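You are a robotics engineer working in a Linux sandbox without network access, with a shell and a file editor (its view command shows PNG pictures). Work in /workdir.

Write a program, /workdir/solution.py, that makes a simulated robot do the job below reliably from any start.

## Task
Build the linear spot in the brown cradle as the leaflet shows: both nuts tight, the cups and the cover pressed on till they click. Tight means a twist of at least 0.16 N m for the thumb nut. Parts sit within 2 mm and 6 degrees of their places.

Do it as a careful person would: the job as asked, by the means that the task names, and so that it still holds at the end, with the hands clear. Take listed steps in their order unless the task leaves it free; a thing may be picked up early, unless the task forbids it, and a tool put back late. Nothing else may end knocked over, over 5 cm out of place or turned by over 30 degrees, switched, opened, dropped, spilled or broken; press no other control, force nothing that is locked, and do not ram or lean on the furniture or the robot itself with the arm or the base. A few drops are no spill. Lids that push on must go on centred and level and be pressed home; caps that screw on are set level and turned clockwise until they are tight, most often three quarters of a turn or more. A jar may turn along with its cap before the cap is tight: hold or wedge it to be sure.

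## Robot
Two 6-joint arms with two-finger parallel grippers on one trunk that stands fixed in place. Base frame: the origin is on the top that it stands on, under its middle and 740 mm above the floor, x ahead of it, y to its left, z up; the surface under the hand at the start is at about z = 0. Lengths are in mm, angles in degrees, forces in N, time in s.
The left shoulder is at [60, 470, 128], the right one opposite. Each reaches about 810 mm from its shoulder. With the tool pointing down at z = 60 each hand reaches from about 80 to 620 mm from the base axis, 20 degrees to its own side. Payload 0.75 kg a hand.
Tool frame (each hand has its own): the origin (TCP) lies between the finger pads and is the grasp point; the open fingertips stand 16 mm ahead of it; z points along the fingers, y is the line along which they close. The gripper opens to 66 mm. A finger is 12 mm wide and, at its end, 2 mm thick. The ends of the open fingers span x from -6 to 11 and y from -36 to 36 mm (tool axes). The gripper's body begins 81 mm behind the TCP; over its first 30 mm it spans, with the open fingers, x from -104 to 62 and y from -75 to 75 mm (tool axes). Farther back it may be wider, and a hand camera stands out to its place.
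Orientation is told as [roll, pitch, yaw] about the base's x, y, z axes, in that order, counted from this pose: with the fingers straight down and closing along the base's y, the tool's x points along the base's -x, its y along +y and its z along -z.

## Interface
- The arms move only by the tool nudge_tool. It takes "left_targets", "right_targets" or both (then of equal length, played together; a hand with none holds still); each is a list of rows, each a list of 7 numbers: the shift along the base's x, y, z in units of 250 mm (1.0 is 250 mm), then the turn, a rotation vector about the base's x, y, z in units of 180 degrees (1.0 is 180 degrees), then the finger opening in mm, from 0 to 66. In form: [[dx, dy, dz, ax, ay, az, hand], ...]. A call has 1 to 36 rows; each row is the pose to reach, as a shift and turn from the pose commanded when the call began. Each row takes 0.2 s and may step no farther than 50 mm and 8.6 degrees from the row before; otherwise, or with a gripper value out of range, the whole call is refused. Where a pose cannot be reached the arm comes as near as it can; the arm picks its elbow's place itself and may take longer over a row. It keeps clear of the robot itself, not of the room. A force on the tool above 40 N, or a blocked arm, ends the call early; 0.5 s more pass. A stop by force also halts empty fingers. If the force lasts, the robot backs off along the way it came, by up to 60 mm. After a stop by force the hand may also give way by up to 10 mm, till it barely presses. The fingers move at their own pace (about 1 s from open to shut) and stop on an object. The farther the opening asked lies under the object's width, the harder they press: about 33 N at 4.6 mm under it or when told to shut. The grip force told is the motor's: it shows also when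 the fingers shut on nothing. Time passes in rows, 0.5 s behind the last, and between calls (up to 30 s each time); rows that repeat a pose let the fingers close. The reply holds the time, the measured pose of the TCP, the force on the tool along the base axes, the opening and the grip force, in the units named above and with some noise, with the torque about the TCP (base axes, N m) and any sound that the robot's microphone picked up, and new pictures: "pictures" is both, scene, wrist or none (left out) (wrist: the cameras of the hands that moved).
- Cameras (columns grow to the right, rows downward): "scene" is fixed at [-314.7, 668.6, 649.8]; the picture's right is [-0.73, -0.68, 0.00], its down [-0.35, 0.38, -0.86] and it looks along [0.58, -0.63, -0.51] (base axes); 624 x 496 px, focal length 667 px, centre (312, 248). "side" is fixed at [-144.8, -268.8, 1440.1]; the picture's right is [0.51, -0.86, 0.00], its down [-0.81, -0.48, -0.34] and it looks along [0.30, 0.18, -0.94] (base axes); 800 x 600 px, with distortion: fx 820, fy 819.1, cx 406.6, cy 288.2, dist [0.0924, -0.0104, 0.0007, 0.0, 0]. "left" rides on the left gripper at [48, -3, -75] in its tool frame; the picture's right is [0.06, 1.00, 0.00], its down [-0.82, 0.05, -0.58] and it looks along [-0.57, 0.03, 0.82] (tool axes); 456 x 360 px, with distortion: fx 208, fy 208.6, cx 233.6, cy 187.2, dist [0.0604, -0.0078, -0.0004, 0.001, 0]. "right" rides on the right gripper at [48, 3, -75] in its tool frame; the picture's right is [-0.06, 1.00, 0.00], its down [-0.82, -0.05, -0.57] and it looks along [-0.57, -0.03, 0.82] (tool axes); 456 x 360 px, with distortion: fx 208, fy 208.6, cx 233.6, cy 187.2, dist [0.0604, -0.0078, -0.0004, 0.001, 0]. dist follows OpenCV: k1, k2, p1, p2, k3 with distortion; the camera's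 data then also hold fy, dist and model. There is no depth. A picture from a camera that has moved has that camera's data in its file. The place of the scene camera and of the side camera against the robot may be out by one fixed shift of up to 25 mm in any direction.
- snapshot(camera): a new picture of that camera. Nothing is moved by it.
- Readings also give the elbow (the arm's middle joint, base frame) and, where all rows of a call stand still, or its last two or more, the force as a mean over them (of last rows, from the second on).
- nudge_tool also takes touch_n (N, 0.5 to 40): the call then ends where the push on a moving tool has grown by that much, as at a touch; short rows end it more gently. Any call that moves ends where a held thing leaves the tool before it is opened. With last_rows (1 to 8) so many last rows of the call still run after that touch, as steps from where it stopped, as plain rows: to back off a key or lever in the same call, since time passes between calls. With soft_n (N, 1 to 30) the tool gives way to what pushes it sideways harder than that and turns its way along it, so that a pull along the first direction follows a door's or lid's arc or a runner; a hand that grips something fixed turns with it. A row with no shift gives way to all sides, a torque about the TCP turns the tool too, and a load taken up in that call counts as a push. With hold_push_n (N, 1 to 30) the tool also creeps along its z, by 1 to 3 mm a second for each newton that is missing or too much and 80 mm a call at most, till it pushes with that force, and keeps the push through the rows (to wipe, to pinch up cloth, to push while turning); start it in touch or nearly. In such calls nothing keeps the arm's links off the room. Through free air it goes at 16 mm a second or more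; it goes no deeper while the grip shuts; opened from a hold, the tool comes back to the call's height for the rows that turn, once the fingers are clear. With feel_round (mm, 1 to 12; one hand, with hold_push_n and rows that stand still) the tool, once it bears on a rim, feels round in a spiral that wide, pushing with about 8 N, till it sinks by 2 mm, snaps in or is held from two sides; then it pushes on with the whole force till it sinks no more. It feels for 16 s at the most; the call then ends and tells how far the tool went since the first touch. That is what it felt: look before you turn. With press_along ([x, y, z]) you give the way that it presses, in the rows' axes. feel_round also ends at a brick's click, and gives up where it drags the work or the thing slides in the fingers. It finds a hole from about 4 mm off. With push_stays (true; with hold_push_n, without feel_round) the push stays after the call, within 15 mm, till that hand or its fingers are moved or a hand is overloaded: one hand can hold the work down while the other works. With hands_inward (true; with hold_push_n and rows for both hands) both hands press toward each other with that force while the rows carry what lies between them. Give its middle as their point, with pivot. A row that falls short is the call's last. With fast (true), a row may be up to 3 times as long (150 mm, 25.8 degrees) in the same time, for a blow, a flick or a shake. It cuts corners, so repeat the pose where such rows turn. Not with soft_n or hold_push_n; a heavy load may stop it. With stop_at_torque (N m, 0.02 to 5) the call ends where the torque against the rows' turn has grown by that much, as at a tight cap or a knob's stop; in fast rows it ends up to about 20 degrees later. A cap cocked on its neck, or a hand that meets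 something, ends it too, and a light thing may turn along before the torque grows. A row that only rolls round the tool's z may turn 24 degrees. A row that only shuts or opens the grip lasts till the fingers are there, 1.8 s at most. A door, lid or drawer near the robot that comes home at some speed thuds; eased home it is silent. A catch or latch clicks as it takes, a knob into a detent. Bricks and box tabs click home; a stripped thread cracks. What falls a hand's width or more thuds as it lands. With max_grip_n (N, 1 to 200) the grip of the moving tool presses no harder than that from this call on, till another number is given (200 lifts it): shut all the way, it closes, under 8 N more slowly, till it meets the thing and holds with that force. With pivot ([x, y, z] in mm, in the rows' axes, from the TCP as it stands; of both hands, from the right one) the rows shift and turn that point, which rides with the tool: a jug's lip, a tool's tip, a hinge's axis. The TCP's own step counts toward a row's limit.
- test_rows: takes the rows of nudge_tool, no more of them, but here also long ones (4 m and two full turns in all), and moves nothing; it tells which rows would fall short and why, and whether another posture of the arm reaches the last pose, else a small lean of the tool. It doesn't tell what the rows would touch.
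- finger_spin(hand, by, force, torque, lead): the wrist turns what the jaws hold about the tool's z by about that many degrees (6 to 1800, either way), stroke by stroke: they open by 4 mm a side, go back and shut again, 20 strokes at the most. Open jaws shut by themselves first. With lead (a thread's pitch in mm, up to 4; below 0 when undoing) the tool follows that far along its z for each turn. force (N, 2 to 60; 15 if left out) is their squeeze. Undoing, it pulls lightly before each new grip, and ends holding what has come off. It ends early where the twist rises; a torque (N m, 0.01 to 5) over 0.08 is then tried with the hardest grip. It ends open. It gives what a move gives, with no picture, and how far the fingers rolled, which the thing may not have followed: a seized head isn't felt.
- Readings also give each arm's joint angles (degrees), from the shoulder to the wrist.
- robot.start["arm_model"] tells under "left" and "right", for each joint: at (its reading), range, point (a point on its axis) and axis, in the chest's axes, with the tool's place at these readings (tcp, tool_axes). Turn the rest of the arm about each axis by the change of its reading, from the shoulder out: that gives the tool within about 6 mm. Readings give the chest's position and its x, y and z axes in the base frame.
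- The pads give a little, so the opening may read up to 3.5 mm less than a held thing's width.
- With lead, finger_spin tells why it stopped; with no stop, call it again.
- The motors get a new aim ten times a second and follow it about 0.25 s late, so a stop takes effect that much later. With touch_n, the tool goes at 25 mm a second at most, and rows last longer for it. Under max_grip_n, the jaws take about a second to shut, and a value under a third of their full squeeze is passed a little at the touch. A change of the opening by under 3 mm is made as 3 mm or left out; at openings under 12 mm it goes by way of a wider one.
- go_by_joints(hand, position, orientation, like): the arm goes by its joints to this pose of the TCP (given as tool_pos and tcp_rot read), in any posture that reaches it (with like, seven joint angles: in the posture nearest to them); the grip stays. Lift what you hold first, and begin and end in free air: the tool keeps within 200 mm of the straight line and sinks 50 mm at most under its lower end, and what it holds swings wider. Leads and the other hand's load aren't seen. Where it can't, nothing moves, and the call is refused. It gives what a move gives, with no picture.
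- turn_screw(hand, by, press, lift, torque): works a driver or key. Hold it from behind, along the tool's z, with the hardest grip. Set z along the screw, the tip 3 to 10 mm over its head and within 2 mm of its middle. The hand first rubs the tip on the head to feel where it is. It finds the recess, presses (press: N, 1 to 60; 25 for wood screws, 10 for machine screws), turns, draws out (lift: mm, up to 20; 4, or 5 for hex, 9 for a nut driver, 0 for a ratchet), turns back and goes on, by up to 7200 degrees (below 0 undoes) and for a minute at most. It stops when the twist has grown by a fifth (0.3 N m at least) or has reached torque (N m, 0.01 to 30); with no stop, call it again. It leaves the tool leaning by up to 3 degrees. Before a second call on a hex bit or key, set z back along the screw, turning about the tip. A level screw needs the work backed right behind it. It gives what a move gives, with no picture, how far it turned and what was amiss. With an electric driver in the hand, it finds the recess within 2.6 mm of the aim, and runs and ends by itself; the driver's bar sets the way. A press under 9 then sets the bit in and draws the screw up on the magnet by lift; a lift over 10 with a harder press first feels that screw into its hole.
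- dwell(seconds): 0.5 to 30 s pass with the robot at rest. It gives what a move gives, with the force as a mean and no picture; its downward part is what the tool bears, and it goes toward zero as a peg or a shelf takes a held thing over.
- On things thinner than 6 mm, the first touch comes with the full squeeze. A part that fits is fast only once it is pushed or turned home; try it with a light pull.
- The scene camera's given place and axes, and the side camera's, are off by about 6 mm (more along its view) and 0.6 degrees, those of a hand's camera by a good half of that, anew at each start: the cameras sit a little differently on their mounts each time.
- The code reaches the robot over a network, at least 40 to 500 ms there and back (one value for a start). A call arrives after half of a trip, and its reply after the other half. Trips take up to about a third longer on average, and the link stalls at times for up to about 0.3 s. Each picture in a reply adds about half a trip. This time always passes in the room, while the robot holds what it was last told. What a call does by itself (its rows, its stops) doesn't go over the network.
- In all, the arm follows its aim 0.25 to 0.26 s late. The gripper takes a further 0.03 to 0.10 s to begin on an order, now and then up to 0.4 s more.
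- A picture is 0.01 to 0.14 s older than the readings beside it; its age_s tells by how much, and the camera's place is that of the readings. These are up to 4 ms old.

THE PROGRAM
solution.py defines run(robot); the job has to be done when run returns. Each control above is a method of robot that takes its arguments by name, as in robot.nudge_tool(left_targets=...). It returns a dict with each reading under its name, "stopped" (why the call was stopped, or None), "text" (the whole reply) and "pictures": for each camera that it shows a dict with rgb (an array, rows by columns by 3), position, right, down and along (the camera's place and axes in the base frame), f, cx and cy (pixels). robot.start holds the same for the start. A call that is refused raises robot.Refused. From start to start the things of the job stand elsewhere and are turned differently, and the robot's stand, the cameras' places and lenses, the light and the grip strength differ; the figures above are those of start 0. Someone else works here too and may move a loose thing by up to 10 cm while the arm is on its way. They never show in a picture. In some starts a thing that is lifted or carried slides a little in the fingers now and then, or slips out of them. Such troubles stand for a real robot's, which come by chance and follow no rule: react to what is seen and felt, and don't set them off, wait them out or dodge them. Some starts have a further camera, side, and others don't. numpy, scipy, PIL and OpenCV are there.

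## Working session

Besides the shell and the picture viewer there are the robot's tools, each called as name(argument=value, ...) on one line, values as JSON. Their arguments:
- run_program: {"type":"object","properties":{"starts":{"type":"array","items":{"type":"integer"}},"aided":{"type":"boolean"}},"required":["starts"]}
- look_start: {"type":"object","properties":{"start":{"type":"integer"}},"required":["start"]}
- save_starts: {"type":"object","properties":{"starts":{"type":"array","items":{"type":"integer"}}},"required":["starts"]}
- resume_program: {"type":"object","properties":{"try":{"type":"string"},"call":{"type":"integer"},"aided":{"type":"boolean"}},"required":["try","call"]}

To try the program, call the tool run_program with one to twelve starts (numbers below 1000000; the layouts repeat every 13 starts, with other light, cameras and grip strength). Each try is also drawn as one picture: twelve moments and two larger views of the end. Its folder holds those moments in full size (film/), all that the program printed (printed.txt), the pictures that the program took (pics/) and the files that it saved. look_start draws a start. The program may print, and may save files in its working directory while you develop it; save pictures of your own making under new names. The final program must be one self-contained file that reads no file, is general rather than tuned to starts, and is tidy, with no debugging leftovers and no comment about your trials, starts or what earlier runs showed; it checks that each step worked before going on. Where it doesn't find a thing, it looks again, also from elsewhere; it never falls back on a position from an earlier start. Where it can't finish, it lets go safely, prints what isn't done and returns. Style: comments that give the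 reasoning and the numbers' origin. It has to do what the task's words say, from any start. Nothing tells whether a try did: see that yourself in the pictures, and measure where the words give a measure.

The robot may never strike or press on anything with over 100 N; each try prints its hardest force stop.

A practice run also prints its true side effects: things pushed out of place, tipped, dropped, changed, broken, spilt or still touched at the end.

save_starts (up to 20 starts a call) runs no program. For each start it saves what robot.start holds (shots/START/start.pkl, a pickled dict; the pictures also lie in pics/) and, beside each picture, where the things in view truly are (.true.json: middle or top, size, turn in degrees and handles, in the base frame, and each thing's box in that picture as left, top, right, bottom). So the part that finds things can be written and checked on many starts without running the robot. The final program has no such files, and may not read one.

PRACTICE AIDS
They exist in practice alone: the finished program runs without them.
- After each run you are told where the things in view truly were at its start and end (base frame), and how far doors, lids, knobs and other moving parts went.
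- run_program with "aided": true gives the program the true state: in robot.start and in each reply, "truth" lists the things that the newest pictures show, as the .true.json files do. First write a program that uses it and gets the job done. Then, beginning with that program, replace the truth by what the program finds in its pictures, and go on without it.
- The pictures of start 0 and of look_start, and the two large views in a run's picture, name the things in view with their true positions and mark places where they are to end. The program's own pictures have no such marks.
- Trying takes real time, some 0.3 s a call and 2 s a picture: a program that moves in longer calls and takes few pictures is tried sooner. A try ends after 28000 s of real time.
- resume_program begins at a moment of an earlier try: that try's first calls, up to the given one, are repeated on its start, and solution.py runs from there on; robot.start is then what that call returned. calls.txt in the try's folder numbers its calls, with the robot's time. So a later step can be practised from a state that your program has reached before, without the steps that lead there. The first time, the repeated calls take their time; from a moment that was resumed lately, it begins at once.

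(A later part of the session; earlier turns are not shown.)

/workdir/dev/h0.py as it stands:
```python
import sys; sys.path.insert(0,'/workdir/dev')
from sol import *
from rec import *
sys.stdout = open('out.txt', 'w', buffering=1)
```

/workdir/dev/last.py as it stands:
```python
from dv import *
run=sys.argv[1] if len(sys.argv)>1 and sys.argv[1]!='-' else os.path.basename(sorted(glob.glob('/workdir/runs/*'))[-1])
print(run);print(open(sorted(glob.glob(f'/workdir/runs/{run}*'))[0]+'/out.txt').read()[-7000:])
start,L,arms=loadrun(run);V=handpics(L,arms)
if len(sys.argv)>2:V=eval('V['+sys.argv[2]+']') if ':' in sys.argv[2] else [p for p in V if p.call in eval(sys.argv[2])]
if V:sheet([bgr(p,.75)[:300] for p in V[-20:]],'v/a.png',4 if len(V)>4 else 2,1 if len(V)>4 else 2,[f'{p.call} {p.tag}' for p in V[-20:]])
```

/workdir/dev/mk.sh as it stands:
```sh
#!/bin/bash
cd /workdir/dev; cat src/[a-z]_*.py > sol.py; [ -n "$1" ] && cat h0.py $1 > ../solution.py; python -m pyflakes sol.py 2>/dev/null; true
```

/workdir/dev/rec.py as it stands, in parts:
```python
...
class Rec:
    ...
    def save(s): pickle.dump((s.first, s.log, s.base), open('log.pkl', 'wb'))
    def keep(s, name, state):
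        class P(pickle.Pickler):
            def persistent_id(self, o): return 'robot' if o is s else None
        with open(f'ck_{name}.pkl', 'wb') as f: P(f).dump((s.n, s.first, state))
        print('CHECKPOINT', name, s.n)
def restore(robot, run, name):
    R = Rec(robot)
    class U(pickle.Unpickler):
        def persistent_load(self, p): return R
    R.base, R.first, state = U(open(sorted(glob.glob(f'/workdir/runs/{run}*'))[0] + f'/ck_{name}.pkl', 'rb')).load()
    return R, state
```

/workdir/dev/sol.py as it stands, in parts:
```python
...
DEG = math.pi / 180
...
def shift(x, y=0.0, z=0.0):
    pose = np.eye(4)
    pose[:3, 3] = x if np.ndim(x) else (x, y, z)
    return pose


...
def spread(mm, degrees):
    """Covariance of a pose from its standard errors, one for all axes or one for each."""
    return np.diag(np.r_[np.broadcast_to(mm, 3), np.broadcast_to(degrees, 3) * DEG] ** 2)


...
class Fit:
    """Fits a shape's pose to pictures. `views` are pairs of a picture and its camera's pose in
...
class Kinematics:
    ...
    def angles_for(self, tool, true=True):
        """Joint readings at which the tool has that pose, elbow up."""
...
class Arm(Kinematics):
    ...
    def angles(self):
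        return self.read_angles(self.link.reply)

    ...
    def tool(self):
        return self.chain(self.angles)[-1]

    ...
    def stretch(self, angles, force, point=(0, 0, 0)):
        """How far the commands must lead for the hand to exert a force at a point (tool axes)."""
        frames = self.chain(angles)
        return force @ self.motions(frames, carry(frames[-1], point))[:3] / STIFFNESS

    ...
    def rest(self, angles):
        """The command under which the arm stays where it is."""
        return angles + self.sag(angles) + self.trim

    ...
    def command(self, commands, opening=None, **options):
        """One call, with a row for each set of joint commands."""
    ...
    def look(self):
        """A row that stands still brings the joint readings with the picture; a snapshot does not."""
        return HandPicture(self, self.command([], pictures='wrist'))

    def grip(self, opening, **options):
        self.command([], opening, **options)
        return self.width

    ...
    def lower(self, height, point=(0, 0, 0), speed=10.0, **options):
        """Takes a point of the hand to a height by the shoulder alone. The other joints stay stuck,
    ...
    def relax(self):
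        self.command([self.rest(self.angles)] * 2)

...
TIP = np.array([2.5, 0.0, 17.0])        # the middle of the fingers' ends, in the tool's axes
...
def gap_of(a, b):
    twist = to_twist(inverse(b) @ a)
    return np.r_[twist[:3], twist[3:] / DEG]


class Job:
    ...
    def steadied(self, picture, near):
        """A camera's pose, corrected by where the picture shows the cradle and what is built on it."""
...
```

```bash
cd /workdir/dev; python last.py; cat ../runs/016_start0/calls.txt | tail -12
```

```text
016_start0
60 lag 0.64 0.09 [-1.4, 0.3, 3.6] [ 1.33 -0.78  3.71] 21.8
120 lag 0.63 0.03 [-2.3, 1.8, 5.9] [ 0.54 -0.78  3.81] 21.8
   steadied left [-0.11 -0.41 -0.04 -0.13  0.   -0.02] 0.88 236
   nut [ 0.18  0.49  6.59 -0.15  0.07 -0.  ] 0.76
180 lag 0.43 0.08 [0.1, 0.0, 1.0] [-0.56 -0.26  3.82] 21.8
240 lag 0.63 0.1 [-0.5, -0.2, -0.6] [-0.62 -0.03  3.71] 21.8
300 lag 0.55 0.08 [0.2, 0.0, -0.6] [-0.11 -0.4   3.6 ] 21.8
360 lag 0.12 0.06 [-1.7, 1.6, -0.4] [-0.1  -0.37  3.39] 21.8
   steadied left [-0.17 -0.11 -0.11 -0.11 -0.03 -0.02] 0.96 204
   nut [ 0.21  0.21  4.72 -0.08  0.03  0.  ] 0.76
420 lag 0.04 0.05 [-1.6, 1.2, 0.5] [-1.22 -0.42  3.32] 21.4
480 lag 0.10 0.05 [1.5, -1.9, 1.0] [-1.18  0.35  2.99] 21.4
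540 lag 0.33 0.03 [0.2, 0.5, -1.0] [-0.41  1.14  3.14] 21.4
600 lag 0.71 0.08 [-0.6, -0.1, 0.0] [0.28 0.57 2.94] 21.4
   steadied left [-0.53 -0.05 -0.07 -0.06  0.05  0.1 ] 0.88 203
   nut [ 0.25 -0.13  3.78  0.04  0.02 -0.  ] 0.8
660 lag 0.46 0.12 [-1.8, -0.2, 0.5] [-0.63 -0.35  2.9 ] 21.4
720 lag 0.21 0.08 [-0.9, 1.6, -0.2] [-0.95  0.27  2.9 ] 21.4
780 lag 0.26 0.04 [-0.2, 3.0, 0.2] [-0.27  0.91  2.77] 21.4
840 lag 0.74 0.04 [-0.8, -0.6, -1.8] [0.38 0.59 2.45] 21.4
   steadied left [-0.32 -0.07 -0.1  -0.08  0.05  0.02] 0.89 199
   nut [ 0.25  0.03  3.14 -0.02  0.04 -0.  ] 0.81
900 lag 0.52 0.06 [-1.4, 2.1, -0.6] [-0.57  0.07  2.37] 21.8
960 lag 0.50 0.07 [-1.1, 1.3, -0.5] [-0.62  0.39  2.29] 21.8
1020 lag 0.33 0.03 [-0.5, 0.7, -0.2] [-0.32  0.42  2.43] 21.4
1080 lag 0.19 0.07 [1.7, -1.1, 2.3] [0.05 0.29 2.2 ] 21.4
   steadied left [-0.27  0.15 -0.04 -0.05 -0.03 -0.04] 0.95 199
   nut [ 0.19  0.29  2.78 -0.08  0.06  0.  ] 0.77
1140 lag 0.56 0.09 [-1.1, 1.4, 0.7] [-1.09 -0.37  1.78] 21.4
1200 lag 0.73 0.08 [-0.9, 0.7, 0.1] [-0.99  0.54  1.7 ] 21.4
1260 lag 0.11 0.04 [-1.0, 2.0, -0.4] [-0.4   0.93  1.56] 21.4
1320 lag 0.11 0.06 [-0.2, 1.7, -0.2] [-0.25 -0.2   1.46] 21.4
   steadied left [-0.99 -0.01  0.08 -0.03  0.06  0.16] 0.91 199
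   nut [ 0.15 -0.09  1.75  0.01  0.06 -0.  ] 0.74
1380 lag 0.12 0.04 [-0.7, 1.7, 0.2] [-1.32 -0.26  1.6 ] 21.4
1440 lag 0.20 0.06 [1.1, -0.1, 0.4] [-0.62 -0.15  1.39] 21.4
1500 lag 0.80 0.12 [0.2, -0.6, 0.4] [-0.29 -0.32  1.31] 21.4
1560 lag 0.22 0.01 [-0.5, -0.2, -0.3] [-0.09 -0.13  1.16] 21.4
   steadied left [-0.3   0.16  0.04 -0.06 -0.02 -0.02] 0.91 198
   nut [ 0.18  0.43  1.48 -0.12  0.08  0.  ] 0.79
1620 lag 0.23 0.04 [-1.2, 1.8, 0.0] [-1.41 -1.03  1.05] 21.4
1680 lag 0.31 0.08 [-0.3, -1.0, 1.2] [-1.42  0.24  0.98] 21.4
1740 lag 0.42 0.09 [-1.0, 2.0, -0.3] [-0.6   0.81  0.97] 21.4
1800 lag 0.30 0.03 [-1.2, 2.2, -0.2] [-0.36 -0.02  0.77] 21.4
   steadied left [-1.12  0.2   0.12 -0.01  0.05  0.13] 0.87 195
   nut [ 0.14  0.37  0.74 -0.11  0.05  0.  ] 0.8

329 725.6 s nudge_tool
330 728.9 s nudge_tool
331 730.1 s nudge_tool
332 732.3 s nudge_tool
333 734.5 s nudge_tool
334 736.6 s nudge_tool
335 738.8 s nudge_tool
336 739.8 s nudge_tool
337 740.8 s nudge_tool
338 741.6 s nudge_tool
339 744.8 s nudge_tool
340 746.0 s nudge_tool
```

```bash
cd /workdir/dev; cat > x4.py <<'EOF'
def run(robot):
  R,(job,arm,goal,w)=restore(robot,'014_start0','nut_on');R.tag='spin'
  E5=np.eye(6)[5];thing=arm.held
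  def roll(base,to,step=20,**o):
    now=arm.angles_for(arm.aim,False);n=max(1,math.ceil(abs(to-now[5])/DEG/step))
    return arm.command([now+E5*(to-now[5])*k/n for k in list(range(1,n+1))+[n]*2],**o)
  def nutz():
    p=arm.look();G=goal@shift(0,0,2);f=Fit([job.steadied(p,goal[:3,3])],thing.shape,G,spread((.3,.3,3),.3),(5,3,1.5));print('   nut',gap_of(f.pose,goal),round(f.score,2))
  try:
    total=0
    arm.command([arm.rest(arm.angles)+arm.stretch(arm.angles,np.array([0,0,-2.]))]*2)
    for stroke in range(14):
      while arm.angles[5]<100*DEG:
        d=120 if stroke<7 else 15
        to=arm.angles_for(arm.aim,False)[5]+d*DEG;r=roll(None,to,20 if d>50 else 5);total+=d;lag=(to-arm.angles[5])/DEG
        print(total,'lag %.2f'%lag,r['left_wrist_torque'][2],r['left_wrist_force'],gap_of(arm.tool@arm.hold,goal)[:3],arm.width,r['t'])
        if lag>3:break
      if lag>1.2: 
        arm.relax();arm.grip(30);nutz()
        R.keep('tight',(job,arm,goal,w));break
      arm.relax();arm.grip(30)
      if stroke==0: arm.lower(goal[2,3]+7,TIP);arm.relax()
      roll(None,-120*DEG,22);arm.grip(0,max_grip_n=200)
      if stroke==6:R.keep('near',(job,arm,goal,w))
  except Exception: print(traceback.format_exc())
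  finally:R.save()
EOF
./mk.sh x4.py
```

```text
(no output)
```

resume_program(try="014_start0", call=267)

```text
start 0: the program ran to its end; ended at 852 s after 144 calls; force stops 0; side effects: ls nut1 is still touched; picture: runs/017_start0/film.png
truly, at the start (base frame, mm): heat sink middle [77.0, 219.0, 27.0], turned 77.0 degrees; copper bar middle [220.0, 327.0, 2.0], turned -98.0 degrees; led strip middle [362.0, 295.0, 15.0], turned -90.0 degrees; lens carrier middle [450.0, 237.0, 4.0], turned 155.0 degrees; spring clip middle [563.0, -363.0, 8.0], turned 99.0 degrees; spring clip middle [292.0, -386.0, 8.0], turned -79.0 degrees; cell lens middle [113.0, -3.0, 8.0], turned -161.0 degrees; cell lens middle [256.0, -12.0, 8.0], turned -151.0 degrees; cell lens middle [467.0, -465.0, 8.0], turned 14.0 degrees; cell lens middle [462.0, 24.0, 8.0], turned -163.0 degrees; thumb nut middle [268.0, 160.0, 7.0], turned 98.0 degrees; thumb nut middle [434.0, 72.0, 7.0], turned 114.0 degrees; glare cup middle [491.0, -43.0, 10.0], turned -69.0 degrees; glare cup middle [385.0, -164.0, 10.0], turned -94.0 degrees; glare cup middle [219.0, -342.0, 10.0], turned 174.0 degrees; glare cup middle [325.0, -279.0, 10.0], turned 169.0 degrees
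truly, at the end (base frame, mm): heat sink middle [335.0, -11.0, 40.0], turned 90.0 degrees; copper bar middle [337.0, -11.0, 45.0], turned -90.0 degrees; led strip middle [337.0, -11.0, 48.0], turned -90.0 degrees; lens carrier middle [338.0, -11.0, 52.0], turned 90.0 degrees; spring clip middle [563.0, -363.0, 8.0], turned 99.0 degrees; spring clip middle [292.0, -386.0, 8.0], turned -79.0 degrees; cell lens middle [113.0, -3.0, 8.0], turned -161.0 degrees; cell lens middle [256.0, -12.0, 8.0], turned -151.0 degrees; cell lens middle [467.0, -465.0, 8.0], turned 14.0 degrees; thumb nut middle [340.0, 87.0, 63.0], turned 113.0 degrees; thumb nut middle [434.0, 72.0, 7.0], turned 114.0 degrees; glare cup middle [491.0, -43.0, 10.0], turned -69.0 degrees; glare cup middle [385.0, -164.0, 10.0], turned -94.0 degrees; glare cup middle [219.0, -342.0, 10.0], turned 174.0 degrees; glare cup middle [325.0, -279.0, 10.0], turned 169.0 degrees; glare cup middle [265.0, -178.0, 10.0], turned -26.0 degrees
```

```bash
cd /workdir/dev; python last.py
```

```text
017_start0
 0.12 0.06 [-0.6, 2.3, -0.2] [-1.19 -0.28  3.59] 21.4 633.0
360 lag 0.22 0.08 [1.4, -1.0, -0.1] [0.35 0.26 3.4 ] 21.4 635.2
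480 lag 0.31 0.09 [-1.0, -0.9, 0.2] [-0.56 -0.03  3.34] 21.4 643.5
600 lag 0.22 0.04 [-2.1, 2.7, -0.2] [-0.23 -0.28  3.02] 21.4 645.7
720 lag 0.40 0.06 [1.3, -1.7, -0.5] [-0.91 -0.11  2.67] 21.4 654.0
840 lag 0.32 0.05 [0.5, -0.6, -0.5] [-0.21 -0.19  2.52] 21.4 656.2
960 lag 0.33 0.02 [-2.3, 0.9, 0.0] [-1.42  0.21  2.43] 21.4 664.5
1080 lag 0.03 0.03 [-0.5, 0.9, 0.7] [0.14 0.51 2.23] 21.4 666.7
1200 lag 0.69 0.11 [-1.0, 0.1, -0.6] [-0.84  0.38  2.12] 21.1 675.0
1320 lag 0.52 0.1 [-0.1, -1.7, 0.1] [0.07 0.58 1.95] 21.1 677.2
1440 lag 0.54 0.07 [-0.2, 0.5, -0.1] [-0.86  0.91  1.52] 21.1 685.5
1560 lag 0.60 0.06 [-0.8, 0.4, -0.2] [0.25 0.71 1.29] 21.1 687.7
CHECKPOINT near 311
1575 lag 0.44 0.08 [-1.3, 1.5, -0.3] [-0.37 -0.24  1.34] 21.4 695.4
1590 lag 0.04 0.03 [-0.9, 1.7, 0.7] [-0.52 -0.19  1.23] 21.4 697.0
1605 lag 0.44 0.05 [-1.5, 2.2, -0.4] [-0.65 -0.18  1.23] 21.4 698.6
1620 lag 0.70 0.09 [-1.5, 1.3, -0.3] [-0.76 -0.01  1.27] 21.4 700.2
1635 lag 0.61 0.09 [-0.4, -0.7, 0.4] [-0.72  0.4   1.23] 21.4 701.8
1650 lag 0.10 0.06 [1.0, -0.9, 0.8] [-0.74  0.46  1.1 ] 21.1 703.4
1665 lag 0.20 0.07 [-0.4, 0.2, -0.2] [-0.66  0.61  1.11] 21.1 705.0
1680 lag 0.45 0.06 [0.2, -1.6, -0.1] [-0.68  0.79  1.09] 21.1 706.5
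1695 lag 0.13 0.07 [0.0, -0.2, 1.1] [-0.5   0.94  1.01] 21.1 708.1
1710 lag 0.22 0.08 [-1.0, 1.3, 0.4] [-0.34  1.06  1.09] 21.1 709.7
1725 lag 0.02 0.05 [-0.5, 0.4, -0.6] [-0.21  1.06  1.  ] 21.1 711.3
1740 lag 0.78 0.03 [-1.4, 1.5, -0.6] [0.02 1.13 1.01] 21.1 712.9
1755 lag 0.70 0.07 [-1.1, 1.0, -0.7] [0.05 1.12 1.  ] 21.1 714.5
1770 lag 0.18 0.05 [-1.0, 1.8, -0.4] [0.3  1.06 1.02] 21.1 716.0
1785 lag 0.85 0.1 [-0.5, 1.4, 0.1] [0.41 1.05 0.78] 21.1 717.6
1800 lag 0.74 0.11 [0.9, -1.9, 0.9] [-0.26 -0.35  0.72] 21.8 725.3
1815 lag 0.46 0.06 [-0.7, 1.1, 0.9] [-0.38 -0.26  0.72] 21.8 726.9
1830 lag 0.13 0.06 [-0.5, 0.1, 0.9] [-0.48 -0.01  0.63] 21.8 728.5
1845 lag 0.43 0.11 [-1.3, 1.1, -0.3] [-0.54  0.11  0.62] 21.8 730.1
1860 lag 0.52 0.07 [-1.8, 2.1, 0.0] [-0.71  0.19  0.64] 21.8 731.7
1875 lag 0.52 0.13 [-2.7, 1.5, 0.6] [-0.89  0.15  0.54] 21.8 733.3
1890 lag 0.22 0.1 [-1.7, 2.2, -0.1] [-0.91  0.35  0.43] 21.8 734.9
1905 lag 0.31 0.05 [-1.1, 1.4, 1.4] [-0.75  0.55  0.45] 21.8 736.4
1920 lag 0.04 0.07 [0.2, -1.7, 2.4] [-0.53  0.72  0.43] 21.8 738.0
1935 lag 0.23 0.06 [-0.4, -1.2, 0.2] [-0.38  0.85  0.42] 21.8 739.6
1950 lag 0.33 0.06 [-0.6, 1.2, 0.7] [-0.16  1.02  0.42] 21.8 741.2
1965 lag 0.39 0.04 [-0.7, 1.0, -0.5] [0.01 1.08 0.41] 21.8 742.8
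1980 lag -0.01 0.08 [0.3, -1.3, 1.7] [0.08 1.2  0.48] 21.8 744.4
1995 lag 0.24 0.06 [-0.5, 2.0, -0.4] [0.37 1.29 0.51] 21.8 746.0
2010 lag 0.04 0.03 [-0.1, 1.4, 0.7] [0.51 1.25 0.52] 21.8 747.5
2025 lag 0.43 0.06 [-1.5, 0.6, 0.0] [0.12 0.33 0.56] 21.4 755.3
2040 lag 0.72 0.11 [-1.3, 1.1, -0.2] [-0.02  0.44  0.45] 21.4 756.8
2055 lag 0.74 0.08 [-0.8, 1.4, 0.2] [-0.09  0.57  0.45] 21.4 758.4
2070 lag 0.44 0.1 [-1.3, 0.7, -0.5] [-0.16  0.61  0.32] 21.4 760.0
2085 lag 0.52 0.05 [-0.9, 1.2, 1.1] [-0.45  0.5   0.22] 21.4 761.6
2100 lag 0.51 0.06 [-1.6, -0.6, 0.4] [-0.47  0.55  0.13] 21.4 763.2
2115 lag 0.26 0.06 [-0.8, 0.0, 1.4] [-0.45  0.63  0.13] 21.4 764.8
2130 lag 0.40 0.04 [0.1, -0.8, -0.2] [-0.38  0.72  0.11] 21.4 766.4
2145 lag 0.33 0.08 [-1.1, 1.0, 0.6] [-0.17  0.96  0.12] 21.4 767.9
2160 lag 1.12 0.23 [-1.6, 0.1, -0.4] [-0.04  1.08  0.1 ] 21.4 769.5
2175 lag 1.12 0.32 [-0.9, 0.1, -0.1] [-0.13  1.1   0.13] 21.4 771.1
2190 lag 0.69 0.2 [-0.2, -1.0, 0.2] [0.31 0.63 0.05] 21.8 772.7
2205 lag 1.14 0.35 [1.0, -0.7, 2.5] [-0.27  1.34 -0.  ] 21.4 774.3
2220 lag 0.30 0.05 [-1.2, 2.6, 0.0] [-0.37  3.83  0.06] 21.1 775.9
2235 lag 0.31 0.0 [0.5, 1.2, 0.4] [0.98 5.71 0.02] 20.5 777.4
2250 lag 0.75 0.23 [-2.2, 0.8, 0.3] [-0.38  1.53 -0.06] 21.4 785.2
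2265 lag 0.83 0.32 [-1.2, -1.9, 2.7] [-0.11  2.11  0.04] 21.4 786.8
2280 lag 0.62 0.15 [0.0, -0.3, -0.1] [ 0.34  3.66 -0.15] 21.8 788.3
2295 lag 0.84 0.33 [0.5, -1.6, -1.1] [1.2  4.07 0.01] 21.4 789.9
2310 lag 0.02 0.15 [-1.0, -1.7, 0.4] [ 1.54  3.1  -0.01] 21.8 791.5
2325 lag 1.01 0.38 [-1.5, -1.6, 0.0] [1.57 2.11 0.07] 21.4 793.1
2340 lag 0.90 0.15 [-1.7, -0.7, 0.1] [0.8  1.23 0.24] 21.8 794.7
2355 lag 0.73 0.36 [0.8, -3.6, 0.6] [2.   1.13 0.15] 21.4 796.2
2370 lag 0.51 0.18 [-1.4, -0.7, 0.1] [0.69 0.4  0.35] 21.8 797.8
2385 lag 1.14 0.36 [-1.4, -1.3, 0.6] [1.44 0.02 0.17] 21.4 799.4
2400 lag 0.25 0.15 [-4.8, 1.9, 0.0] [0.78 0.04 0.36] 21.8 801.0
2415 lag 0.61 0.35 [-0.7, -2.5, 4.2] [ 1.05 -0.28  0.26] 21.4 802.6
2430 lag 0.64 0.19 [-1.6, -2.4, 4.4] [0.67 0.18 0.31] 21.8 804.2
2445 lag 0.61 0.31 [-1.7, -1.4, 0.7] [0.19 1.82 0.02] 21.4 805.8
2460 lag 0.29 0.14 [-0.5, -1.8, 2.1] [ 0.89  4.22 -0.23] 21.4 807.3
2475 lag 0.44 0.23 [-1.5, 1.3, 0.3] [-0.35  1.49 -0.22] 21.8 815.4
2490 lag 0.62 0.33 [-1.6, 0.8, 0.6] [-0.39  1.55 -0.23] 21.4 817.0
2505 lag 0.46 0.24 [-0.7, -0.7, 1.0] [-0.25  2.44 -0.06] 21.8 818.5
2520 lag 0.63 0.26 [-0.7, 0.2, 0.1] [ 0.64  3.01 -0.26] 21.4 820.1
2535 lag 0.30 0.22 [-1.5, -0.3, 0.0] [1.02 2.68 0.06] 21.8 821.7
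2550 lag 0.42 0.27 [-1.9, -0.2, 0.3] [0.74 1.43 0.  ] 21.4 823.3
2565 lag 0.33 0.22 [0.2, -1.9, 0.4] [ 1.06  1.1  -0.  ] 21.8 824.9
2580 lag 0.50 0.23 [0.0, -2.0, 0.3] [1.6  0.95 0.17] 21.4 826.5
2595 lag 0.73 0.27 [-1.2, -0.2, -0.1] [0.65 0.58 0.15] 21.8 828.0
2610 lag 0.70 0.25 [-0.6, -1.7, 0.0] [ 1.72 -0.04  0.08] 21.4 829.6
2625 lag 0.73 0.23 [-2.8, -2.2, 1.7] [ 2.09 -0.72 -0.01] 21.8 831.2
2640 lag 0.50 0.25 [-2.1, -1.7, 2.5] [ 1.32 -0.85  0.13] 21.4 832.8
2655 lag 0.40 0.23 [-2.2, -0.6, 1.9] [ 0.77 -0.75 -0.15] 21.8 834.4
2670 lag 0.49 0.25 [-1.5, -2.1, 3.6] [ 0.58 -0.78 -0.21] 21.4 836.0
2685 lag 0.63 0.26 [-2.2, 0.0, 1.6] [ 0.4   0.43 -0.17] 21.8 837.5
2700 lag 0.13 0.05 [-1.4, 1.2, 0.1] [ 0.27 -2.93  0.03] 21.4 845.6
2715 lag 0.03 0.11 [-1.6, 0.0, 0.0] [ 0.31 -6.09  0.11] 20.5 847.1
2730 lag 0.45 0.11 [-3.5, -1.2, 4.4] [-1.36 -8.11  0.63] 18.2 848.7
2745 lag 0.23 0.04 [-4.8, 5.0, 7.6] [-3.03 -7.69  2.61] 13.5 850.4
STOP 411 spin stopped in row 4 (left hand): the held thing left the tool; the commanded pose is now the measured one
  # 411 {'stopped in row 4 (left hand)': 'the held thing left the tool; the commanded pose is now the measured one'}
Traceback (most recent call last):
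  File "solution.py", line 19, in run
    to=arm.angles_for(arm.aim,False)[5]+d*DEG;r=roll(None,to,20 if d>50 else 5);total+=d;lag=(to-arm.angles[5])/DEG
                                                ~~~~^^^^^^^^^^^^^^^^^^^^^^^^^^^
  File "solution.py", line 10, in roll
    return arm.command([now+E5*(to-now[5])*k/n for k in list(range(1,n+1))+[n]*2],**o)
           ~~~~~~~~~~~^^^^^^^^^^^^^^^^^^^^^^^^^^^^^^^^^^^^^^^^^^^^^^^^^^^^^^^^^^^^^^^^
  File "/workdir/dev/sol.py", line 854, in command
    raise Trouble(reply['stopped'] or short[0])
sol.Trouble: stopped in row 4 (left hand): the held thing left the tool; the commanded pose is now the measured one
```

```bash
cd /workdir/dev
cat src/b_vision.py
```

```text
# --------------------------------------------------------------------------------------
# Shapes: the edges that a part shows and the solids with which it hides others.
# --------------------------------------------------------------------------------------
class Shape:
    """Each edge sample holds its point, its tangent, the two faces that meet there (as vectors
    across them), the radius by which the edge is rounded, and a weight."""

    def __init__(self):
        self.edges = np.zeros((0, 14))
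        self.walls = []                     # upright cylinders: x, y, z0, z1, radius, weight
        self.solids = []                    # pose, half sizes, is it round

    def _add(self, points, tangents, face_a, face_b, radius, weight):
        ones = np.ones((len(points), 1))
        rows = np.hstack([points, ones * tangents, ones * face_a, ones * face_b,
                          ones * radius, ones * weight])
        self.edges = np.vstack([self.edges, rows])
        return self

    def line(self, a, b, face_a, face_b, radius=0.0, weight=1.0):
        a, b = np.array(a, float), np.array(b, float)
        length = np.linalg.norm(b - a)
        # Corners blur, so the samples keep off them; long edges need fewer per mm.
        count = max(1, int(1.9 * length ** 0.62 - 1.3))
        margin = min(0.35, 1.3 / length)
        at = margin + (1 - 2 * margin) * (np.arange(count)[:, None] + 0.5) / count
        return self._add(a + at * (b - a), (b - a) / length, face_a, face_b, radius, weight)

    def ring(self, centre, radius, flat, wall, rounded=0.0, weight=1.0):
        """A level circle. Its flat face runs `flat` mm outward, its wall `wall` mm upward."""
        count = int(10.3 + 2.1 * radius)
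        angle = (np.arange(count) + 0.5) * 2 * math.pi / count
        out = np.c_[np.cos(angle), np.sin(angle), np.zeros(count)]
        points = centre + out * (radius + np.sign(flat) * rounded) + UP * np.sign(wall) * rounded
        return self._add(points, np.cross(UP, out), out * flat, UP * wall, rounded, weight)

    def outline_of(self, x0, x1, y0, y1, z, flat, wall, rounded=0.0, weight=1.0):
        """A level rectangle, with faces as for a ring."""
        grow = np.sign(flat) * rounded
        z = z + np.sign(wall) * rounded
        corners = np.array([[x0 - grow, y0 - grow, z], [x1 + grow, y0 - grow, z],
                            [x1 + grow, y1 + grow, z], [x0 - grow, y1 + grow, z]])
        for a, b in zip(corners, np.roll(corners, -1, 0)):
            self.line(a, b, np.cross(unit(b - a), UP) * flat, UP * wall, rounded, weight)
        return self

    def solid(self, x0, x1, y0, y1, z0, z1, is_round=False):
        low, high = np.array([x0, y0, z0], float), np.array([x1, y1, z1], float)
        self.solids.append((shift((low + high) / 2), (high - low) / 2, is_round))
        return self

    def box(self, x0, x1, y0, y1, z0, z1, rounded=0.0, top=1.0, foot=0.5, upright=0.5):
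        width, height = min(x1 - x0, y1 - y0), z1 - z0
        self.outline_of(x0, x1, y0, y1, z1, -width, -height, rounded, top)
        if foot:
            self.outline_of(x0, x1, y0, y1, z0, -width, height, rounded, foot)
        if upright and height > 5:
            for x, dx in ((x0 + rounded, x1 - x0), (x1 - rounded, x0 - x1)):
                for y, dy in ((y0 + rounded, y1 - y0), (y1 - rounded, y0 - y1)):
                    self.line((x, y, z0), (x, y, z1), (dx, 0, 0), (0, dy, 0), rounded, upright)
        r = rounded
        return self.solid(x0 + r, x1 - r, y0 + r, y1 - r, z0 + r, z1 - r)

    def post(self, x, y, radius, z0, z1, rounded=0.0, top=1.0, foot=0.5, wall=1.0):
        if top:
            self.ring((x, y, z1), radius, -radius, z0 - z1, rounded, top)
        if foot:
            self.ring((x, y, z0), radius, -radius, z1 - z0, rounded, foot)
        if wall:
            self.walls.append((x, y, z0, z1, radius, wall))
        r = radius - rounded
        return self.solid(x - r, x + r, y - r, y + r, z0 + rounded, z1 - rounded, True)

    def join(self, other, pose=np.eye(4), weight=1.0):
        """Adds another upright shape; with no weight it only hides things."""
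        if weight:
            rows = other.edges.copy()
            rows[:, :12] = (rows[:, :12].reshape(-1, 3) @ pose[:3, :3].T).reshape(-1, 12)
            rows[:, :3] += pose[:3, 3]
            rows[:, 13] *= weight
            self.edges = np.vstack([self.edges, rows])
            for x, y, z0, z1, radius, wall in other.walls:
                x, y, z = carry(pose, (x, y, z0))
                self.walls.append((x, y, z, z + z1 - z0, radius, wall * weight))
        self.solids += [(pose @ at, half, is_round) for at, half, is_round in other.solids]
        return self

    def distance(self, points):
        """From each point to the nearest solid; below zero inside one."""
        nearest = np.full(points.shape[:-1], np.inf)
        for pose, half, is_round in self.solids:
            out = np.abs((points - pose[:3, 3]) @ pose[:3, :3])
            if is_round:
                out[..., 0] = np.hypot(out[..., 0], out[..., 1])
                out[..., 1] = -np.inf
            out -= half
            gap = np.sqrt((np.maximum(out, 0) ** 2).sum(-1)) + np.minimum(out.max(-1), 0)
            nearest = np.minimum(nearest, gap)
        return nearest

    def hides(self, points, eye, grow=-0.15):
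        """Which points lie behind a solid, with the solids grown by so many mm."""
        hidden = np.zeros(len(points), bool)
        for pose, half, is_round in self.solids:
            start = (points - pose[:3, 3]) @ pose[:3, :3]
            way = (eye - points) @ pose[:3, :3] + 1e-9
            half = np.maximum(half + grow, 0.01)
            near, far = (-half - start) / way, (half - start) / way
            enter, leave = np.minimum(near, far).max(1), np.maximum(near, far).min(1)
            if is_round:
                a = (way[:, :2] ** 2).sum(1)
                b = (way[:, :2] * start[:, :2]).sum(1)
                root = b * b - a * ((start[:, :2] ** 2).sum(1) - half[0] ** 2)
                root = np.sqrt(np.maximum(root, 0))
                enter, leave = np.maximum(enter, (-b - root) / a), np.minimum(leave, (root - b) / a)
            hidden |= np.maximum(enter, 0) < np.minimum(leave, 1)
        return hidden

    def facing(self, eye):
        """The edge samples for one eye: points, tangents, the way across them, how far the two
        faces run that way, and weights. Rounded edges show only where they are the outline."""
        rows = [self.edges]
        for x, y, z0, z1, radius, weight in self.walls:
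            toward = math.atan2(eye[1] - y, eye[0] - x)
            graze = math.acos(min(1.0, radius / max(math.hypot(eye[0] - x, eye[1] - y), 1e-6)))
            count = max(1, int((z1 - z0) / 2.3))
            for angle in (toward + graze, toward - graze):
                out = np.array([math.cos(angle), math.sin(angle), 0.0]) * radius
                wall = np.tile(np.r_[out + (x, y, 0), UP, -out, -out, 0.0, weight], (count, 1))
                wall[:, 2] = z0 + (z1 - z0) * (np.arange(count) + 0.5) / count
                rows.append(wall)
        rows = np.vstack(rows)
        points, tangents, radius = rows[:, :3], rows[:, 3:6], rows[:, 12]
        across = np.cross(tangents, unit(eye - points))
        weights = rows[:, 13] * (np.linalg.norm(across, axis=1) > 0.25)
        across = unit(across)
        across *= np.where((across * rows[:, 6:9]).sum(1) < 0, -1.0, 1.0)[:, None]
        runs = np.c_[(across * rows[:, 6:9]).sum(1), (across * rows[:, 9:12]).sum(1)]
        crease = runs[:, 1] < 0
        points = points - across * (radius * ~crease)[:, None]
        return points, tangents, across, runs, weights * ~(crease & (radius > 0))


# --------------------------------------------------------------------------------------
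# Pictures and the fitting of shapes to them.
# --------------------------------------------------------------------------------------
def disc(radius):
    return cv2.getStructuringElement(cv2.MORPH_ELLIPSE, (2 * radius + 1,) * 2)


class Picture:
    def __init__(self, data):
        self.rgb = np.asarray(data['rgb'], np.float32)
        self.height, self.width = self.rgb.shape[:2]
        self.focal = np.array([data['f'], data.get('fy', data['f'])], float)
        self.centre = np.array([data['cx'], data['cy']], float) - 0.5       # to array indices
        self.dist = np.array(data.get('dist', np.zeros(5)), float)
        self.told = shift(np.array(data['position'], float))
        axes = np.array([data['right'], data['down'], data['along']], float).T
        self.told[:3, :3] = Rotation.from_matrix(axes).as_matrix()
        self.pose = self.told
        self.clear = np.ones((self.height, self.width), bool)

    def project(self, points):
        """Pixels of points in the camera's axes, by OpenCV's lens model."""
        flat = points[..., :2] / np.maximum(points[..., 2:], 1e-3)
        x, y = flat[..., 0], flat[..., 1]
        r2 = np.minimum(x * x + y * y, 3.5)         # the polynomial folds back beyond the corners
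        k1, k2, p1, p2, k3 = self.dist
        radial = 1 + r2 * (k1 + r2 * (k2 + r2 * k3))
        bent = np.stack([x * radial + 2 * p1 * x * y + p2 * (r2 + 2 * x * x),
                         y * radial + 2 * p2 * x * y + p1 * (r2 + 2 * y * y)], -1)
        return np.where(points[..., 2:] > 5, np.clip(bent * self.focal + self.centre, -1e4, 1e4), -1e4)

    def shows(self, pixels, border=3):
        x, y = np.round(pixels[..., 0]).astype(int), np.round(pixels[..., 1]).astype(int)
        inside = (x >= border) & (y >= border) & (x < self.width - border) & (y < self.height - border)
        return inside & self.clear[np.where(inside, y, 0), np.where(inside, x, 0)]

    def mask(self, points, margin):
        """Marks the hull of some points (in the camera's axes) as not to be used."""
        pixels = np.round(self.project(points[points[:, 2] > 5.1])).astype(np.int32)
        if len(pixels):
            covered = np.zeros((self.height, self.width), np.uint8)
            cv2.fillConvexPoly(covered, cv2.convexHull(pixels), 1)
            self.clear &= cv2.dilate(covered, disc(margin)) == 0

    def sample(self, pixels, image=None):
        image = self.rgb if image is None else image
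        return cv2.remap(image, pixels.astype(np.float32), None, cv2.INTER_CUBIC,
                         borderMode=cv2.BORDER_REPLICATE)


class Marks:
    """The edge samples of a shape that a picture should show, and the edges found near them."""
    STEP = 0.5
    PIXEL_ERROR = 0.5       # per sample; neighbours err together, so above the bare noise

    def __init__(self, picture, seen, shape, cover=None):
        self.picture = picture
        eye = inverse(seen)[:3, 3]
        points, tangents, across, runs, weights = shape.facing(eye)
        pixels = picture.project(carry(seen, points))
        index = np.nonzero((weights > 0) & picture.shows(pixels))[0]
        hidden = shape.hides(points[index], eye)
        if cover is not None:
            hidden |= cover.hides(points[index], eye, 1.5)
        index = index[~hidden]
        points, pixels, runs = points[index], pixels[index], runs[index]
        along = unit(picture.project(carry(seen, points + 0.1 * tangents[index])) - pixels)
        normals = np.c_[-along[:, 1], along[:, 0]]
        gain = ((picture.project(carry(seen, points + 0.1 * across[index])) - pixels) * normals).sum(1) / 0.1
        normals *= np.where(gain < 0, -1.0, 1.0)[:, None]
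        # A face seen nearly edge-on merges with its neighbour's edge: creases beside it are
        # dropped and outlines count for less.
        narrow = np.abs(runs * gain[:, None]).min(1) < 2.0
        weights = weights[index] * np.where(narrow, 0.4 * (runs[:, 1] >= 0), 1.0)
        keep = weights > 0
        self.index, self.points, self.pixels = index[keep], points[keep], pixels[keep]
        self.normals, self.weights = normals[keep], weights[keep]

    def search(self, reach):
        """Finds the colour steps within so many pixels across each sample."""
        offsets = np.arange(-reach - 1, reach + 1.01, self.STEP)
        along = np.c_[self.normals[:, 1], -self.normals[:, 0]][:, None]
        line = self.pixels[:, None] + offsets[None, :, None] * self.normals[:, None]
        profile = sum(self.picture.sample(line + k * along) for k in (-0.8, 0, 0.8)) / 3
        # Steps count against the local brightness, so that dark parts weigh like bright ones.
        step = np.linalg.norm(profile[:, 2:] - profile[:, :-2], axis=2)
        strength = step / (profile[:, 1:-1].mean(2) + 40)
        before, here, after = step[:, :-2], step[:, 1:-1], step[:, 2:]
        peak = (here > before) & (here >= after) & self.picture.shows(line[:, 2:-2], 2)
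        self.offsets = offsets[2:-2] + self.STEP * 0.5 * (before - after) / np.minimum(before - 2 * here + after, -1e-6)
        strength = strength[:, 1:-1] * peak
        self.strength = strength * (strength > 0.06)

    def match(self, seen, scale):
        """Residuals to the likeliest step of each sample, and how far to trust them."""
        moved = ((self.picture.project(carry(seen, self.points)) - self.pixels) * self.normals).sum(1)
        gaps = self.offsets - moved[:, None]
        merit = self.strength / (self.strength + 0.25) * np.exp(-0.5 * (gaps / (1.5 * scale + 0.5)) ** 2)
        rows, best = np.arange(len(gaps)), merit.argmax(1)
        gap, strength = gaps[rows, best], self.strength[rows, best]
        trust = strength ** 2 / (strength ** 2 + 0.15 ** 2) / (1 + (gap / scale) ** 2) ** 2
        return np.where(strength > 0, gap, 0.0), np.where(strength > 0, trust, 0.0)

    def evidence(self, seen, scale):
        """Normal equations for the shape's twist, and the weight of the samples that fit."""
        gap, trust = self.match(seen, scale)
        slopes = self.slopes(seen)
        weighted = slopes.T * (trust * self.weights / self.PIXEL_ERROR ** 2)
        return weighted @ slopes, weighted @ gap, self.weights @ ((np.abs(gap) < 0.9) & (trust > 0.03))

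    def slopes(self, seen):
        """Pixels across the edge for each unit of the shape's own twist."""
        local = carry(seen, self.points)
        pull = self.normals * self.picture.focal / local[:, 2:]
        pull = np.c_[pull, -(pull * local[:, :2]).sum(1) / local[:, 2]] @ seen[:3, :3]
        return np.c_[pull, np.cross(self.points, pull)]


class Fit:
    """Fits a shape's pose to pictures. `views` are pairs of a picture and its camera's pose in
    the frame of `guess`; `doubt` is the guess's covariance; `cover` (in that frame) hides."""

    def __init__(self, views, shape, guess, doubt, reaches=(5, 2.5, 1.5), cover=None):
        prior = np.linalg.inv(doubt)
        self.pose, self.info = guess, np.zeros((6, 6))
        self.count = self.score = 0.0
        for reach in reaches:
            hide = None if cover is None else Shape().join(cover, inverse(self.pose), 0)
            marks = [(Marks(picture, inverse(camera) @ self.pose, shape, hide), inverse(camera))
                     for picture, camera in views]
            marks = [(mark, eye) for mark, eye in marks if len(mark.points)]
            if not marks:
                break
            for mark, _ in marks:
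                mark.search(reach + 1)
            for scale in np.geomspace(reach * 0.7, max(0.6, reach * 0.3), 5):
                self.info, push, found = map(sum, zip(*(mark.evidence(eye @ self.pose, scale)
                                                        for mark, eye in marks)))
                push -= prior @ to_twist(inverse(guess) @ self.pose)
                self.pose = self.pose @ from_twist(np.linalg.solve(self.info + prior, push))
            self.count = sum(mark.weights.sum() for mark, _ in marks)
            self.score = found / self.count
        self.doubt = np.linalg.inv(self.info + prior)
```

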